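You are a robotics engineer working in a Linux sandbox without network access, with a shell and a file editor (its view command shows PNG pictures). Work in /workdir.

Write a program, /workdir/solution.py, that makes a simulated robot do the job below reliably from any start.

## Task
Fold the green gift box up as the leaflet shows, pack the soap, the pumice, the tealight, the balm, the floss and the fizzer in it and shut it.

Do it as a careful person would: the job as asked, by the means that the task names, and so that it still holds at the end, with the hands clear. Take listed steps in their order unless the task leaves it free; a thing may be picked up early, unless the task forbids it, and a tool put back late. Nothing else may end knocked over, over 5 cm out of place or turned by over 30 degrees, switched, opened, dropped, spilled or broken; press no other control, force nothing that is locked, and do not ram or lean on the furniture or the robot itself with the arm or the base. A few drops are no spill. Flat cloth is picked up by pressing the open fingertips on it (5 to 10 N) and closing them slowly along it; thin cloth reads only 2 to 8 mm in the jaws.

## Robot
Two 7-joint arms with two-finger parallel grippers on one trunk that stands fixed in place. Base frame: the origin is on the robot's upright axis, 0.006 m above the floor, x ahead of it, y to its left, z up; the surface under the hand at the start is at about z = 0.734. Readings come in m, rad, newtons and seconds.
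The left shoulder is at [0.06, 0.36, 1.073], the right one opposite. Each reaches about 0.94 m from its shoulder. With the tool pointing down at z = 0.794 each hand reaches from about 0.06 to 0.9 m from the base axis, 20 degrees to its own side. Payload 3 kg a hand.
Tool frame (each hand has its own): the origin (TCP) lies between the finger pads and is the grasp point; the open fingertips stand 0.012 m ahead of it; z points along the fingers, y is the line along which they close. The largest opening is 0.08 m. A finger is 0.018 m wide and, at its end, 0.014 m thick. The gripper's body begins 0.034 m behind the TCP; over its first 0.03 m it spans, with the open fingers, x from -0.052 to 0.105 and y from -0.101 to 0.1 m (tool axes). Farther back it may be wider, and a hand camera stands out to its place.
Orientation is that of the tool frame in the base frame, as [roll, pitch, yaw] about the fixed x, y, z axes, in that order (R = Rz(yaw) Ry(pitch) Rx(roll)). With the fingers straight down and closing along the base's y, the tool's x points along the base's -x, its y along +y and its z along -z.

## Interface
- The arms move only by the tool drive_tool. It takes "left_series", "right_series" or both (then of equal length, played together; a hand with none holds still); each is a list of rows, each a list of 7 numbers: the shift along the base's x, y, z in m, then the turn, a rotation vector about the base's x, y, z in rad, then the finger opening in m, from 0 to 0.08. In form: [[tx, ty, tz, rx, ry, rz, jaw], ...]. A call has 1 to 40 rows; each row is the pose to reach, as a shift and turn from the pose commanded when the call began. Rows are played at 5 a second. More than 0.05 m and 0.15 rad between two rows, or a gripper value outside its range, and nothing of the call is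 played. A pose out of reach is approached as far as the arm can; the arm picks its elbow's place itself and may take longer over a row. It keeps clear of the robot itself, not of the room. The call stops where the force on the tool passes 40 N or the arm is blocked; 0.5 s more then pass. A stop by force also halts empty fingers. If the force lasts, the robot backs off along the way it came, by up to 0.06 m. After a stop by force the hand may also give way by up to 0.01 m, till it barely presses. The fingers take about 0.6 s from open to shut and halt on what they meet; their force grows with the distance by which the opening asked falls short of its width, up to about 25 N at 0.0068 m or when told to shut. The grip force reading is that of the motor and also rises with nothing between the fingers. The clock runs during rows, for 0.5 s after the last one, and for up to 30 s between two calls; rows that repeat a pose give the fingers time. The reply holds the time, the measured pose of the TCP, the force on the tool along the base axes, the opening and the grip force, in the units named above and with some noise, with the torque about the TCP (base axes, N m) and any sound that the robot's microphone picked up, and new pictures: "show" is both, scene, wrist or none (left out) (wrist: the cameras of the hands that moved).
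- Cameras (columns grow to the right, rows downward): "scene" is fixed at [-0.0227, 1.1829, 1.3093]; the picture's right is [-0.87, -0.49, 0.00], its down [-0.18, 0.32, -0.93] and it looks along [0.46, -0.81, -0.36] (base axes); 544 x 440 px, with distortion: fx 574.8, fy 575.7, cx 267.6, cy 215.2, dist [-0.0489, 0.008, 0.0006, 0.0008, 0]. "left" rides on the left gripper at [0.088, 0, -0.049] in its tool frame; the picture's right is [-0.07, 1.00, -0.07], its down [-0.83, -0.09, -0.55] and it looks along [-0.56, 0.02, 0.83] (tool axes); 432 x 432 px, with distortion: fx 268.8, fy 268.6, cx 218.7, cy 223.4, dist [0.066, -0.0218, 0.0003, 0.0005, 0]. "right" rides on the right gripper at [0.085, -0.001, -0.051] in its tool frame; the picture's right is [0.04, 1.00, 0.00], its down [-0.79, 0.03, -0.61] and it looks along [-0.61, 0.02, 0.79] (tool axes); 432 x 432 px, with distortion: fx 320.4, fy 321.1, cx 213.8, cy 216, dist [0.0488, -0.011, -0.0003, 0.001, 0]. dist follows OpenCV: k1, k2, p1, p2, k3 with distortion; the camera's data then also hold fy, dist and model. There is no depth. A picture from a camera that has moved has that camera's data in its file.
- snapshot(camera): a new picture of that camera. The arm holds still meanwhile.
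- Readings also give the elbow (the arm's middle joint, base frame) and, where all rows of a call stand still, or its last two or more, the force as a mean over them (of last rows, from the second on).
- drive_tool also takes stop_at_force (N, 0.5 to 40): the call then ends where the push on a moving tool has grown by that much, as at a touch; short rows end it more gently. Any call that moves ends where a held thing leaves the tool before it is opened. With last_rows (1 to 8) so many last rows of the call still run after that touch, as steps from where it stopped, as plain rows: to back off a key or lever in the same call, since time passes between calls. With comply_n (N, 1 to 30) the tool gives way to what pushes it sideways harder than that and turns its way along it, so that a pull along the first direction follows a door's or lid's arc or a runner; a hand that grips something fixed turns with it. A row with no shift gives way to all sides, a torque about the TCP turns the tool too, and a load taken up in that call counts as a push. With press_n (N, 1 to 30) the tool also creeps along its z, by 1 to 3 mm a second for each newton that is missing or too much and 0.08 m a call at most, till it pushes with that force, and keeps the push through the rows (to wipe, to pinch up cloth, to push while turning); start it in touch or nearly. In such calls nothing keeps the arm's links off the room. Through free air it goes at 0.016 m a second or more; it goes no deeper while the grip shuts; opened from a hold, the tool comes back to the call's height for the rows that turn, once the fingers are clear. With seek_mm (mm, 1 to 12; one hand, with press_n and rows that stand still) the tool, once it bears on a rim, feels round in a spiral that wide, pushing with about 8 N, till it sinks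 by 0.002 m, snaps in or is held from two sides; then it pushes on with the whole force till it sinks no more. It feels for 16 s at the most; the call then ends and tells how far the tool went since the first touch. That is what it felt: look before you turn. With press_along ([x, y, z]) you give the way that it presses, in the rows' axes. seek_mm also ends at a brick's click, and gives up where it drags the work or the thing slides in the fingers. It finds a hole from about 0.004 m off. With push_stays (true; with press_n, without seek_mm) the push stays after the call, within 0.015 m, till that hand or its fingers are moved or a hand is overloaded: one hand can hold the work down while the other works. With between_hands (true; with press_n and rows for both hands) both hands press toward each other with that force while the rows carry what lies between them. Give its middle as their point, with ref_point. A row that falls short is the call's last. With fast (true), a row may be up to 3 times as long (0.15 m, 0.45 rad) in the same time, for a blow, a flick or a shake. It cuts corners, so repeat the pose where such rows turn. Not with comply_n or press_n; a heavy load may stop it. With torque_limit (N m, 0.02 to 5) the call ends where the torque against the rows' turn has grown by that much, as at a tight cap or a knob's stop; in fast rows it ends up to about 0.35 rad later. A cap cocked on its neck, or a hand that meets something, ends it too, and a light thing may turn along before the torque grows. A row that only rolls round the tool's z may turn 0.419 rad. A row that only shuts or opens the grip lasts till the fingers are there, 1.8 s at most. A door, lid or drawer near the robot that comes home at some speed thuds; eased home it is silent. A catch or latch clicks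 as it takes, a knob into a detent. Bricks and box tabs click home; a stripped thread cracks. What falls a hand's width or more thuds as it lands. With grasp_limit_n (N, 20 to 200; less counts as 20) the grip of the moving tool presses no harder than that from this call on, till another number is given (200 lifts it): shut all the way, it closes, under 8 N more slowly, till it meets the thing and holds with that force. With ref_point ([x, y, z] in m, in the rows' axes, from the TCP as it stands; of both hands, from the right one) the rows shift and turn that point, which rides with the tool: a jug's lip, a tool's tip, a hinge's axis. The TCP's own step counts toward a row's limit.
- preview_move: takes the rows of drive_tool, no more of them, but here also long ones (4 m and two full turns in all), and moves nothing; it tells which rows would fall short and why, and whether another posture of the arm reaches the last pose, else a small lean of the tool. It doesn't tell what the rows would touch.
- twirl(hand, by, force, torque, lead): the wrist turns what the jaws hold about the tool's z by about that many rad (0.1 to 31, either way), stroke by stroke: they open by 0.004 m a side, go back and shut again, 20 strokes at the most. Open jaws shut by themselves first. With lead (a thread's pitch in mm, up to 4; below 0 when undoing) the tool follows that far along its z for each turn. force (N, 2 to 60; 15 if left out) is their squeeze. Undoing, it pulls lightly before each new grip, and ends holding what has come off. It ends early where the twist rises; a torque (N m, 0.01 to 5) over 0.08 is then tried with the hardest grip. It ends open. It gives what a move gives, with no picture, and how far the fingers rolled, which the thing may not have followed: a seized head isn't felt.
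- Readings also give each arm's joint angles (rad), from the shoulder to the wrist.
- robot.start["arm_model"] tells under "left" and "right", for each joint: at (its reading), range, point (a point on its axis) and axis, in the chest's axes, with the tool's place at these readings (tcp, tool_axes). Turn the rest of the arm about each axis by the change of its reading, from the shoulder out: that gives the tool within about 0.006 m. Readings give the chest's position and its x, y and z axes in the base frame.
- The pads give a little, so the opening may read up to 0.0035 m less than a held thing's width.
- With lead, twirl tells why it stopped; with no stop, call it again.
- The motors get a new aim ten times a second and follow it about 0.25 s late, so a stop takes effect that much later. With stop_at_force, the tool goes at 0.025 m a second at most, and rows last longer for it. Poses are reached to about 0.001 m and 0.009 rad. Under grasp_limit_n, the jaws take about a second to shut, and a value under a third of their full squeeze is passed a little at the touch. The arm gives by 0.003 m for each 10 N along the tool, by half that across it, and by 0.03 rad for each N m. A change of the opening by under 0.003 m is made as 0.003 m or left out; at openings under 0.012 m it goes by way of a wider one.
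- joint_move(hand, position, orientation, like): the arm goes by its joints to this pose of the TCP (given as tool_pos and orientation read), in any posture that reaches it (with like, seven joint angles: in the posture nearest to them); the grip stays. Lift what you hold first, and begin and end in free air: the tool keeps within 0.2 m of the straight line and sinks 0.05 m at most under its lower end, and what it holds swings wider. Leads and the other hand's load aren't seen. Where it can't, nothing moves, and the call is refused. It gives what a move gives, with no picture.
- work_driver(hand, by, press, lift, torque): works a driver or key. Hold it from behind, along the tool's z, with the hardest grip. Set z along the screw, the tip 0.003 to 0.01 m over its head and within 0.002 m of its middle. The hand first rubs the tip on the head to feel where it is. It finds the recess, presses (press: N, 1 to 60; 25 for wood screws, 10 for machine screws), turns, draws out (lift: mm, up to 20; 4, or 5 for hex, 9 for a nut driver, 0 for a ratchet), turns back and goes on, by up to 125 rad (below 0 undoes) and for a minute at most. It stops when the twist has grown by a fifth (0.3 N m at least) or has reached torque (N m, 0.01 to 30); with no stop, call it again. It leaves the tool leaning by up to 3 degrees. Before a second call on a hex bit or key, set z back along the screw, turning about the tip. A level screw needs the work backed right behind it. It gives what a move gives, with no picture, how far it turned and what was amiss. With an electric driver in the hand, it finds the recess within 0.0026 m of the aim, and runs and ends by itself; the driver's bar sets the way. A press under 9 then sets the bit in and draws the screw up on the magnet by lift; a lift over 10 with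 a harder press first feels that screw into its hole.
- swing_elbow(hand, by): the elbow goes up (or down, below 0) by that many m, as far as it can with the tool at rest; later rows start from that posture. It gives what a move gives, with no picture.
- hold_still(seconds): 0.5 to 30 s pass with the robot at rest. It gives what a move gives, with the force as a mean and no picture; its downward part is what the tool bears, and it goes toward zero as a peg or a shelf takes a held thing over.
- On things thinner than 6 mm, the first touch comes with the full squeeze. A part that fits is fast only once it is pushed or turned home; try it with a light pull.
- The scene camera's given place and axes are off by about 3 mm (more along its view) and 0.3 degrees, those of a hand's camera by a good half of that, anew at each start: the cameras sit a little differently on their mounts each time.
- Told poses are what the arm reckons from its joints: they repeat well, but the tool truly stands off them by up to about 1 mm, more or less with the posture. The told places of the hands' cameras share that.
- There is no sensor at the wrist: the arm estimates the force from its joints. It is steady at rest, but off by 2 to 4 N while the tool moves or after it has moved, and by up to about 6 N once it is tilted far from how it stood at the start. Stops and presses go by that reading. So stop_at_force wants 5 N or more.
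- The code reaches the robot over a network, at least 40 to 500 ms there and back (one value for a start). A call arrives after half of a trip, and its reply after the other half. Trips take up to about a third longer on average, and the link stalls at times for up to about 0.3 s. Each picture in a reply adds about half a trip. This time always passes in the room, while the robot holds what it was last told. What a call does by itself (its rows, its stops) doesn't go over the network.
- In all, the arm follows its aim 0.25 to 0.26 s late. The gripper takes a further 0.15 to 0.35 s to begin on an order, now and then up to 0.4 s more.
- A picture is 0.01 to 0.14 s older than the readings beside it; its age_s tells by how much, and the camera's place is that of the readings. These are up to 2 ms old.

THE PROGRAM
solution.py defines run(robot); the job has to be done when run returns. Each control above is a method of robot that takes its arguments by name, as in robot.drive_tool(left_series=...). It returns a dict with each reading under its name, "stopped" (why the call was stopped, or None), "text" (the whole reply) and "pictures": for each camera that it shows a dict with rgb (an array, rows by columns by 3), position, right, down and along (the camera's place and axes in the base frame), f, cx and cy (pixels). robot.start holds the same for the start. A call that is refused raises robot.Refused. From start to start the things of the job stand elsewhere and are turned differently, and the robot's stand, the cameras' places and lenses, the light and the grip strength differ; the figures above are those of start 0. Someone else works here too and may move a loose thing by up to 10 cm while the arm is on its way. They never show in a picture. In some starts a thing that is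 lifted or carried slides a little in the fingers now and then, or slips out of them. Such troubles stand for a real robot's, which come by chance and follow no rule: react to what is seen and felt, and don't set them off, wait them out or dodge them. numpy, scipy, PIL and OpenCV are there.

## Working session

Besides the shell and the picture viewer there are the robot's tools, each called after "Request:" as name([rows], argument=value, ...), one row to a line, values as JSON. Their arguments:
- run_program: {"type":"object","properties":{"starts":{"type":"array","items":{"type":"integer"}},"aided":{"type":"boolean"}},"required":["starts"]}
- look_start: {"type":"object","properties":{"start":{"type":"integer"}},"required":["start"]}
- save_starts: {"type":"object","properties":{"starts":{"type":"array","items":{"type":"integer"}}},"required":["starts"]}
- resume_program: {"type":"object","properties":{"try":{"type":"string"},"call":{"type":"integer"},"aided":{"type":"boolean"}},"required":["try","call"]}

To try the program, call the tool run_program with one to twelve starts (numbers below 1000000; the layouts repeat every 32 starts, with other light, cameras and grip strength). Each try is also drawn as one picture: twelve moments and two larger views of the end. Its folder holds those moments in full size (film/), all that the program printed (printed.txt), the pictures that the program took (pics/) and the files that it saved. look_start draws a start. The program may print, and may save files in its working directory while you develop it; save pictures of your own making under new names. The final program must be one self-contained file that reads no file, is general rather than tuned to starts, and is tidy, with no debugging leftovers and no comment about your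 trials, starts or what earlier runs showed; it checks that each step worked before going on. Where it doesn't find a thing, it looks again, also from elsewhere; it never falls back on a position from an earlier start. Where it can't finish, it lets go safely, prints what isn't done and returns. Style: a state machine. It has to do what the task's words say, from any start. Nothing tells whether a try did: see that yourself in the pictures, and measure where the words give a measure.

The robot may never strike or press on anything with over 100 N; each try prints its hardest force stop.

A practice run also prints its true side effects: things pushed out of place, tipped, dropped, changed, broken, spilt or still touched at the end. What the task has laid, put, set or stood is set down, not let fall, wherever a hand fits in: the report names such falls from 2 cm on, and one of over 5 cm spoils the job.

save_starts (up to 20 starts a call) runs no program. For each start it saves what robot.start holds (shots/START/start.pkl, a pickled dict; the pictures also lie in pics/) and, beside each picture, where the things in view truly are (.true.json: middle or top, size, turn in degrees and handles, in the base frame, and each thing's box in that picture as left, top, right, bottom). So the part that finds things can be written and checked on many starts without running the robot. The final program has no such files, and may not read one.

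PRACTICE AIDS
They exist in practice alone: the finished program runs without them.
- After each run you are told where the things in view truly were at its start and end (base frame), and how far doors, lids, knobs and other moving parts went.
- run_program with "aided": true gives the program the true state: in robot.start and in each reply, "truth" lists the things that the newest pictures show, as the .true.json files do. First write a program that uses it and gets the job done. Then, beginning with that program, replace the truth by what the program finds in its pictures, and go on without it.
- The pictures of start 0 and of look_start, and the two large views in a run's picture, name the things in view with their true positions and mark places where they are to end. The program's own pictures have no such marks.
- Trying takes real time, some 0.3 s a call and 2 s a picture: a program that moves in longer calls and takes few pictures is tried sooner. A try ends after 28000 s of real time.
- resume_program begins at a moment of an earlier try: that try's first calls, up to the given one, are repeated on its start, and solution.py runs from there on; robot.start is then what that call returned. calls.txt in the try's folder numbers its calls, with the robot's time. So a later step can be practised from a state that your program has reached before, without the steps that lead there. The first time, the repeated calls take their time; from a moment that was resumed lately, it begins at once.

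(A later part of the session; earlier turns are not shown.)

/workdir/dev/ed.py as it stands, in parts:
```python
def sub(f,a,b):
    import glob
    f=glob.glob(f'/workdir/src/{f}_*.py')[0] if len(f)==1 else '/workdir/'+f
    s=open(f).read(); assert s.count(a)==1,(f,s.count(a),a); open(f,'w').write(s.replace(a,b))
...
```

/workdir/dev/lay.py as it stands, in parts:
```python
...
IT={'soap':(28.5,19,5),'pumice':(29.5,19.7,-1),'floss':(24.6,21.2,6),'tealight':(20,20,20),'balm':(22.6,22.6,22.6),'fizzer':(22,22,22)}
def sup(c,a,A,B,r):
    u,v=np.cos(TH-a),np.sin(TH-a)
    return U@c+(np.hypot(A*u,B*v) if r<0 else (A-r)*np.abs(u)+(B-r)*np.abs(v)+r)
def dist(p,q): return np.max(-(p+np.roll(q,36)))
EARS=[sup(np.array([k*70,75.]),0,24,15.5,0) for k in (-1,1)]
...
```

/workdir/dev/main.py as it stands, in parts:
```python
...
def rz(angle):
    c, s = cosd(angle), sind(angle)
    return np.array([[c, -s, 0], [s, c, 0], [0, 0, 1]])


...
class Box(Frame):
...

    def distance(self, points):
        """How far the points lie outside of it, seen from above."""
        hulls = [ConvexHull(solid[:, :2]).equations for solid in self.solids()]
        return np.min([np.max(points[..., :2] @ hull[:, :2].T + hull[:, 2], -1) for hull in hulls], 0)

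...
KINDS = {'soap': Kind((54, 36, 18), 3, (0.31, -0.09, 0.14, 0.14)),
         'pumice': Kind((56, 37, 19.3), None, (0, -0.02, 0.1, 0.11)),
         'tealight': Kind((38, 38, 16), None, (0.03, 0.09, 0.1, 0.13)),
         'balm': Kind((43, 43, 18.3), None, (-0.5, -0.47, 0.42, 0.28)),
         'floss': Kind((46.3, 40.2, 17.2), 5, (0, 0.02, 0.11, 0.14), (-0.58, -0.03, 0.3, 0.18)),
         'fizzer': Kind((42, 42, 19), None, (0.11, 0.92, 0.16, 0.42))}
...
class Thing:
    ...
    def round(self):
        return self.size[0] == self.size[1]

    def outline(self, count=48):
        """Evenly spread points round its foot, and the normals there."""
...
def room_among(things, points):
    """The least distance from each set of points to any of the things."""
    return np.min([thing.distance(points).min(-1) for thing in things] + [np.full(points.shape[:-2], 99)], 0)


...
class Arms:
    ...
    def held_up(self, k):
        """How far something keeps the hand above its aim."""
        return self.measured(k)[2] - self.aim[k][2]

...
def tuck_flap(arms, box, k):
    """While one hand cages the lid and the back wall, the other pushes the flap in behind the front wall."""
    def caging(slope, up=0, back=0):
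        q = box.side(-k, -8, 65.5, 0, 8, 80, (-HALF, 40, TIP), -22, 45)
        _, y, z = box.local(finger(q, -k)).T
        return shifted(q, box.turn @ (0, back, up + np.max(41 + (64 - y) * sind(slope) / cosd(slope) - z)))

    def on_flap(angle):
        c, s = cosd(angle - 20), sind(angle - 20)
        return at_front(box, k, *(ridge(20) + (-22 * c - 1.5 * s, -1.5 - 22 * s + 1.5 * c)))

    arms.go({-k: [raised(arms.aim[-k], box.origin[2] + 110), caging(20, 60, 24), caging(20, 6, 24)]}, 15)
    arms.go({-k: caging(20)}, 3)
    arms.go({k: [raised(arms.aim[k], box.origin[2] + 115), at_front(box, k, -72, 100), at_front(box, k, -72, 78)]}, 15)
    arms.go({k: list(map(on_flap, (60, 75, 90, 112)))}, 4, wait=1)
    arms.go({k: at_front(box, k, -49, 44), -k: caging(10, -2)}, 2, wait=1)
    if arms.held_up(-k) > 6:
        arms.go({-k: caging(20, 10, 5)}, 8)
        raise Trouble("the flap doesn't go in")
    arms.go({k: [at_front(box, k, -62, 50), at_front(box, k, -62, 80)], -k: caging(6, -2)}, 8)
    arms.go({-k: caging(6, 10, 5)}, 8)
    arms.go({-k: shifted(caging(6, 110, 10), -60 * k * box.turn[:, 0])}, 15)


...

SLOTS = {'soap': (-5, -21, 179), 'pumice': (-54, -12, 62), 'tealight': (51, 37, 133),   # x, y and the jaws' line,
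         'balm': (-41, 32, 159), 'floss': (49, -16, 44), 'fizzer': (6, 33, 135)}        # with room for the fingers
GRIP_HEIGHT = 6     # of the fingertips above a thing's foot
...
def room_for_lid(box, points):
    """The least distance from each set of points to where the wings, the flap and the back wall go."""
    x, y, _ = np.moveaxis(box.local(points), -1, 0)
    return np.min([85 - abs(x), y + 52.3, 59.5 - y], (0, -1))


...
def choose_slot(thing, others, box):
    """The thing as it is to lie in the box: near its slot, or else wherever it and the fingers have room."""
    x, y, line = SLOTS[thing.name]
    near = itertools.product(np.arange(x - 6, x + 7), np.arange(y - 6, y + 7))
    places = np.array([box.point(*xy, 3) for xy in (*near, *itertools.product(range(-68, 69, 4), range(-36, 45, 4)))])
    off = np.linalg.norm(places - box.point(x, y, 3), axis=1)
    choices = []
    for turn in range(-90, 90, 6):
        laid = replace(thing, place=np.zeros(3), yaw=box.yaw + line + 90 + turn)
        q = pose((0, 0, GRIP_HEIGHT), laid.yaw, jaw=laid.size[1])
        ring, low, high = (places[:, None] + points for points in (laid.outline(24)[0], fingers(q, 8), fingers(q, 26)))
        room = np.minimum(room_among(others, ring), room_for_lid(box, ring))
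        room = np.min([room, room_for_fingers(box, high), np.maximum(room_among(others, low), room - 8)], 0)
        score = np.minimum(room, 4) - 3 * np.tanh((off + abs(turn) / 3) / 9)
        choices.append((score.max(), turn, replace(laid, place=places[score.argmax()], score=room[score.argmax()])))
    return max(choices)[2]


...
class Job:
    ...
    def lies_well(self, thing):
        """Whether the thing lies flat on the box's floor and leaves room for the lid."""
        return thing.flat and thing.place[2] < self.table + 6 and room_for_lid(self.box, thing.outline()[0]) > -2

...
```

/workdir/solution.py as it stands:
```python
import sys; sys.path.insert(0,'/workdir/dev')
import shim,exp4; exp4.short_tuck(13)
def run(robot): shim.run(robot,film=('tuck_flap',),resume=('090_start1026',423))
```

```bash
cd /workdir/dev; nproc; cat > lay3.py <<'EOF'
from lay import *
order=['soap','pumice','tealight','balm','floss','fizzer']
SL={'soap': (-5, -21, 179), 'pumice': (-54, -12, 62), 'tealight': (51, 37, 133),'balm': (-41, 32, 159), 'floss': (49, -16, 44), 'fizzer': (6, 33, 135)}
def cons3(x,front,back,named=False):
    S=[];out=[];names=[]
    for i,n in enumerate(order):
        c,a=x[3*i:3*i+2],x[3*i+2]; A,B,r=IT[n]; s=sup(c,a,A,B,r); sh=sup(c,a,A,B,0) if n in('soap','floss') else s
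        ga,w=(a+np.pi/2,B); d=np.array([np.cos(ga),np.sin(ga)])
        out+=[85-sh[0],85-sh[36],front-sh[54],back-s[18]]; names+=[n+' '+t for t in('x+','x-','front','back')]
        for k in (-1,1):
            lo=sup(c+k*d*(w+8),ga,8,9,2); hi=sup(c+k*d*(w+11),ga,11,10,2)
            out+=[89-hi[0],89-hi[36],55.5-hi[54],74-lo[18]]+[dist(hi,e) for e in EARS]; names+=[f'{n} finger{k} {t}' for t in('x+','x-','front','back','ear-','ear+')]
            out+=[dist(lo,t) for t in S]; names+=[f'{n} finger{k} {t}' for t in order[:i]]
        out+=[dist(s,t) for t in S]; names+=[f'{n} {t}' for t in order[:i]]; S.append(s)
    return (np.array(out),names) if named else np.array(out)-x[-1]
x0=np.r_[np.array([(*SL[n][:2],np.radians(SL[n][2]-90)) for n in order]).ravel(),0]
def show(x,front,back):
    v,names=cons3(x,front,back,True); print('  ',[(names[i],round(float(v[i]),1)) for i in np.argsort(v)[:16]])
if __name__=='__main__':
  for front,back in ((52.3,59.5),(50.3,59.5),(50.3,61.5),(49.3,61.5)):
    sc=np.r_[np.tile([1,1,.04],6),1]
    r=minimize(lambda y:-y[-1]*10,x0/sc,jac=lambda y:-10*np.eye(19)[-1],constraints=dict(type='ineq',fun=lambda y:cons3(y*sc,front,back)),method='SLSQP',options=dict(maxiter=80))
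    x=r.x*sc; x[-1]=0
    print(front,back,'now',cons3(x0,front,back).min().round(1),'best',cons3(x,front,back).min().round(1),{n:(*np.round(x[3*i:3*i+2],1).tolist(),int((np.degrees(x[3*i+2])+90)%180)) for i,n in enumerate(order)})
    show(x0,front,back); show(x,front,back)
EOF
python lay3.py; python placed.py 074 075 077 083 085 090; python corners2.py 074 075 077 083 085 090
```

```text
2
52.3 59.5 now 2.0 best 2.9 {'soap': (-4.8, -20.9, 179), 'pumice': (-54.2, -11.9, 61), 'tealight': (50.7, 36.6, 133), 'balm': (-41.5, 32.0, 159), 'floss': (49.3, -15.9, 44), 'fizzer': (6.0, 33.4, 134)}
   [('pumice soap', 2.0), ('fizzer finger-1 floss', 2.2), ('tealight finger1 ear+', 2.3), ('fizzer finger1 balm', 2.3), ('fizzer balm', 2.4), ('floss finger-1 soap', 2.4), ('soap front', 2.5), ('tealight back', 2.5), ('balm finger-1 soap', 2.6), ('pumice finger-1 front', 2.7), ('balm finger1 ear-', 2.8), ('floss finger1 x+', 2.8), ('tealight finger-1 x+', 2.9), ('floss finger-1 front', 3.1), ('fizzer tealight', 3.2), ('balm pumice', 3.3)]
   [('soap front', 2.9), ('fizzer finger-1 floss', 2.9), ('balm finger-1 soap', 2.9), ('tealight finger1 ear+', 2.9), ('balm finger1 x-', 2.9), ('fizzer balm', 2.9), ('tealight back', 2.9), ('tealight finger-1 x+', 2.9), ('floss finger1 x+', 2.9), ('balm finger1 ear-', 2.9), ('floss tealight', 2.9), ('floss finger-1 front', 2.9), ('fizzer tealight', 2.9), ('pumice finger-1 front', 2.9), ('pumice soap', 2.9), ('fizzer finger1 balm', 3.0)]
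50.3 59.5 now 0.5 best 2.7 {'soap': (-4.6, -19.1, 0), 'pumice': (-54.5, -12.0, 61), 'tealight': (50.9, 36.8, 133), 'balm': (-41.5, 33.0, 160), 'floss': (48.8, -15.3, 46), 'fizzer': (5.9, 34.8, 135)}
   [('soap front', 0.5), ('floss front', 1.9), ('pumice soap', 2.0), ('fizzer finger-1 floss', 2.2), ('tealight finger1 ear+', 2.3), ('fizzer finger1 balm', 2.3), ('fizzer balm', 2.4), ('floss finger-1 soap', 2.4), ('tealight back', 2.5), ('balm finger-1 soap', 2.6), ('pumice finger-1 front', 2.7), ('balm finger1 ear-', 2.8), ('floss finger1 x+', 2.8), ('tealight finger-1 x+', 2.9), ('floss finger-1 front', 3.1), ('fizzer tealight', 3.2)]
   [('fizzer finger-1 floss', 2.7), ('soap front', 2.7), ('floss front', 2.7), ('floss finger-1 front', 2.7), ('tealight finger1 ear+', 2.7), ('fizzer balm', 2.7), ('tealight back', 2.7), ('tealight finger-1 x+', 2.7), ('balm finger1 x-', 2.7), ('balm finger1 ear-', 2.7), ('floss tealight', 2.7), ('fizzer back', 2.7), ('balm finger-1 soap', 2.7), ('pumice finger-1 front', 2.8), ('pumice x-', 2.9), ('fizzer tealight', 3.0)]
50.3 61.5 now 0.5 best 2.8 {'soap': (-4.7, -19.0, 0), 'pumice': (-54.6, -11.9, 61), 'tealight': (50.7, 37.3, 133), 'balm': (-41.4, 33.0, 160), 'floss': (49.3, -15.1, 45), 'fizzer': (6.0, 34.3, 134)}
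   [('soap front', 0.5), ('floss front', 1.9), ('pumice soap', 2.0), ('fizzer finger-1 floss', 2.2), ('tealight finger1 ear+', 2.3), ('fizzer finger1 balm', 2.3), ('fizzer balm', 2.4), ('floss finger-1 soap', 2.4), ('balm finger-1 soap', 2.6), ('pumice finger-1 front', 2.7), ('balm finger1 ear-', 2.8), ('floss finger1 x+', 2.8), ('tealight finger-1 x+', 2.9), ('floss finger-1 front', 3.1), ('fizzer tealight', 3.2), ('balm pumice', 3.3)]
   [('tealight finger1 ear+', 2.8), ('balm finger-1 soap', 2.8), ('soap front', 2.8), ('fizzer soap', 2.8), ('balm finger1 ear-', 2.8), ('balm finger1 x-', 2.8), ('fizzer balm', 2.8), ('fizzer tealight', 2.8), ('tealight finger-1 x+', 2.8), ('floss tealight', 2.8), ('fizzer finger-1 floss', 2.8), ('floss front', 2.8), ('pumice x-', 2.8), ('pumice finger-1 front', 2.9), ('fizzer finger1 balm', 2.9), ('floss finger1 x+', 3.1)]
49.3 61.5 now -0.5 best 2.8 {'soap': (-3.5, -18.0, 179), 'pumice': (-54.8, -12.2, 60), 'tealight': (50.7, 38.1, 133), 'balm': (-41.3, 33.6, 161), 'floss': (49.8, -14.3, 47), 'fizzer': (6.0, 36.7, 134)}
   [('soap front', -0.5), ('floss front', 0.9), ('pumice soap', 2.0), ('fizzer finger-1 floss', 2.2), ('tealight finger1 ear+', 2.3), ('fizzer finger1 balm', 2.3), ('fizzer balm', 2.4), ('floss finger-1 soap', 2.4), ('balm finger-1 soap', 2.6), ('pumice finger-1 front', 2.7), ('balm finger1 ear-', 2.8), ('floss finger1 x+', 2.8), ('tealight finger-1 x+', 2.9), ('floss finger-1 front', 3.1), ('fizzer tealight', 3.2), ('balm pumice', 3.3)]
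   [('balm finger-1 soap', 2.8), ('fizzer back', 2.8), ('balm finger1 ear-', 2.8), ('soap front', 2.8), ('fizzer tealight', 2.8), ('tealight finger-1 x+', 2.8), ('tealight finger1 ear+', 2.8), ('balm finger1 x-', 2.8), ('fizzer balm', 2.8), ('floss x+', 2.8), ('pumice x-', 2.8), ('floss front', 2.8), ('pumice finger-1 front', 2.8), ('floss tealight', 2.9), ('floss finger-1 soap', 3.3), ('tealight back', 3.4)]
('soap', 1) 24 set [ 0.1 -0.2] sd [1.1 0.8] max [2.9 1.7] | later [ 0.2 -0.5] sd [0.6 0.8] max [1.9 2.1] room [3.7 4.2]
('soap', -1) 26 set [ 0.1 -0.6] sd [1.5 1.2] max [3.1 3.3] | later [ 0.1 -0.3] sd [0.9 0.8] max [2.  2.1] room [3.7 4.4]
('pumice', 1) 29 set [0.4 0. ] sd [1.1 0.9] max [1.8 1.9] | later [ 0.  -1.6] sd [0.7 1. ] max [1.7 3. ] room [3.7 4. ]
('pumice', -1) 21 set [ 0.4 -0.2] sd [1.2 0.8] max [2.7 2. ] | later [ 0.3 -1.5] sd [0.9 0.9] max [1.9 2.2] room [3. 4.]
('tealight', 1) 21 set [-0.1 -0.4] sd [1.2 0.7] max [2.1 1.5] | later [ 1.  -0.6] sd [2. 2.] max [8.9 8. ] room [3.9 4.1]
('tealight', -1) 29 set [-0.8 -0.5] sd [1.  0.8] max [2.7 2.2] | later [ 0.5 -0.8] sd [0.8 0.8] max [2.9 3. ] room [3.7 4.1]
('balm', -1) 21 set [-0.1 -0.6] sd [1.  0.8] max [1.9 2.3] | later [-0.1 -0.4] sd [0.6 0.9] max [1.6 2. ] room [3.2 3.8]
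('balm', 1) 29 set [ 0.2 -0.3] sd [1.  0.6] max [2.7 2. ] | later [ 0.  -0.4] sd [0.5 0.7] max [1.6 2. ] room [3.1 3.8]
('floss', -1) 25 set [ 0.8 -0.8] sd [1.5 1. ] max [3.3 3.2] | later [ 0.3 -0.3] sd [0.7 0.9] max [1.4 2. ] room [1.8 3.7]
('floss', 1) 25 set [ 0.4 -0.5] sd [1.5 1.2] max [4.6 3. ] | later [ 0.5 -0.9] sd [1.3 1.4] max [6.2 5.7] room [1.5 3.2]
('fizzer', -1) 30 set [-0.2 -0.7] sd [1.1 0.9] max [2.7 2.6] | later [ 0.2 -0.6] sd [0.9 0.7] max [4.4 2.1] room [0.1 3.8]
('fizzer', 1) 20 set [-0.9 -0.4] sd [1.2 0.7] max [2.8 1.9] | later [ 0.2 -0.4] sd [0.6 0.5] max [1.6 1.1] room [0.7 3.5]
soap front [1.7 2.7 4. ] side [58.7 60.  63.1] seen-true [0.2 0.1] [0.8 1.1] [1.9 2.8]
pumice front [16.3 19.  20.2] side [3.5 4.8 6.8] seen-true [0.1 0.6] [0.6 1.2] [1.9 2.6]
tealight front [64.7 66.5 68.6] side [15.6 16.7 18.2] seen-true [-0.3 -0.2] [0.6 1.1] [1.1 2.3]
balm front [59.  61.7 63.1] side [22.5 23.1 24.6] seen-true [-0.6  2.3] [1.5 2.3] [2.1 6.6]
floss front [0.9 2.4 6.1] side [0.4 4.6 7.1] seen-true [ 0.8 -0.2] [0.8 1.4] [2.3 2.4]
fizzer front [60.2 62.1 64.5] side [53.1 58.7 60.6] seen-true [-0.3 -0.1] [0.5 1.1] [1.  2.4]
[[1.  0.4 1.9 2.8]
 [0.9 4.6 1.5 2.7]
 [1.4 4.7 2.5 4.3]
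 [2.  4.1 3.5 6.3]
 [2.1 2.1 3.8 4.3]
 [2.4 7.7 3.1 5.8]
 [2.5 3.5 3.6 3.3]
 [2.6 6.1 3.1 4.4]]
```

```bash
cd /workdir/dev; cat ed.py; cat > /tmp/e.py <<'EOF'
from ed import *
sub('c','''    def distance(self, points):
        """How far the points lie outside of it''','''    def extent(self):
        """Points round all that it may take up; a block's corners are taken as sharp."""
        corners = np.array([(x, y, 0) for x in (-0.5, 0.5) for y in (-0.5, 0.5)]) * self.size @ rz(self.yaw).T
        return self.place + corners if KINDS[self.name].corner else self.outline(24)[0]

    def distance(self, points):
        """How far the points lie outside of it''')
sub('f','''SLOTS = {'soap': (-5, -21, 179), 'pumice': (-54, -12, 62), 'tealight': (51, 37, 133),   # x, y and the jaws' line,
         'balm': (-41, 32, 159), 'floss': (49, -16, 44), 'fizzer': (6, 33, 135)}        # with room for the fingers''',
'''SLOTS = {'soap': (-4, -19, 179), 'pumice': (-55, -12, 61), 'tealight': (51, 38, 133),   # x, y and the jaws' line,
         'balm': (-41, 33, 160), 'floss': (49, -15, 46), 'fizzer': (6, 36, 134)}        # with room for the fingers''')
sub('f','[85 - abs(x), y + 52.3, 59.5 - y]','[85 - abs(x), y + 50, 61 - y]')
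sub('f','room = np.minimum(room_among(others, ring), room_for_lid(box, ring))','room = np.minimum(room_among(others, ring), room_for_lid(box, places[:, None] + laid.extent()))')
sub('g','room_for_lid(self.box, thing.outline()[0]) > -2','room_for_lid(self.box, thing.extent()) > -1.2')
sub('e','arms.held_up(-k) > 6:','arms.held_up(-k) > 5.6:')
EOF
PYTHONPATH=. python /tmp/e.py; cd ..; dev/use ""; cat solution.py; awk 'length>120' dev/main.py
```

```text
def sub(f,a,b):
    import glob
    f=glob.glob(f'/workdir/src/{f}_*.py')[0] if len(f)==1 else '/workdir/'+f
    s=open(f).read(); assert s.count(a)==1,(f,s.count(a),a); open(f,'w').write(s.replace(a,b))
def between(f,a,b,new):
    import glob
    f=glob.glob(f'/workdir/src/{f}_*.py')[0] if len(f)==1 else '/workdir/'+f
    s=open(f).read(); i=s.index(a); j=s.index(b,i+1); open(f,'w').write(s[:i]+new+s[j:])
import sys; sys.path.insert(0,'/workdir/dev')
import shim
def run(robot): shim.run(robot,)
```

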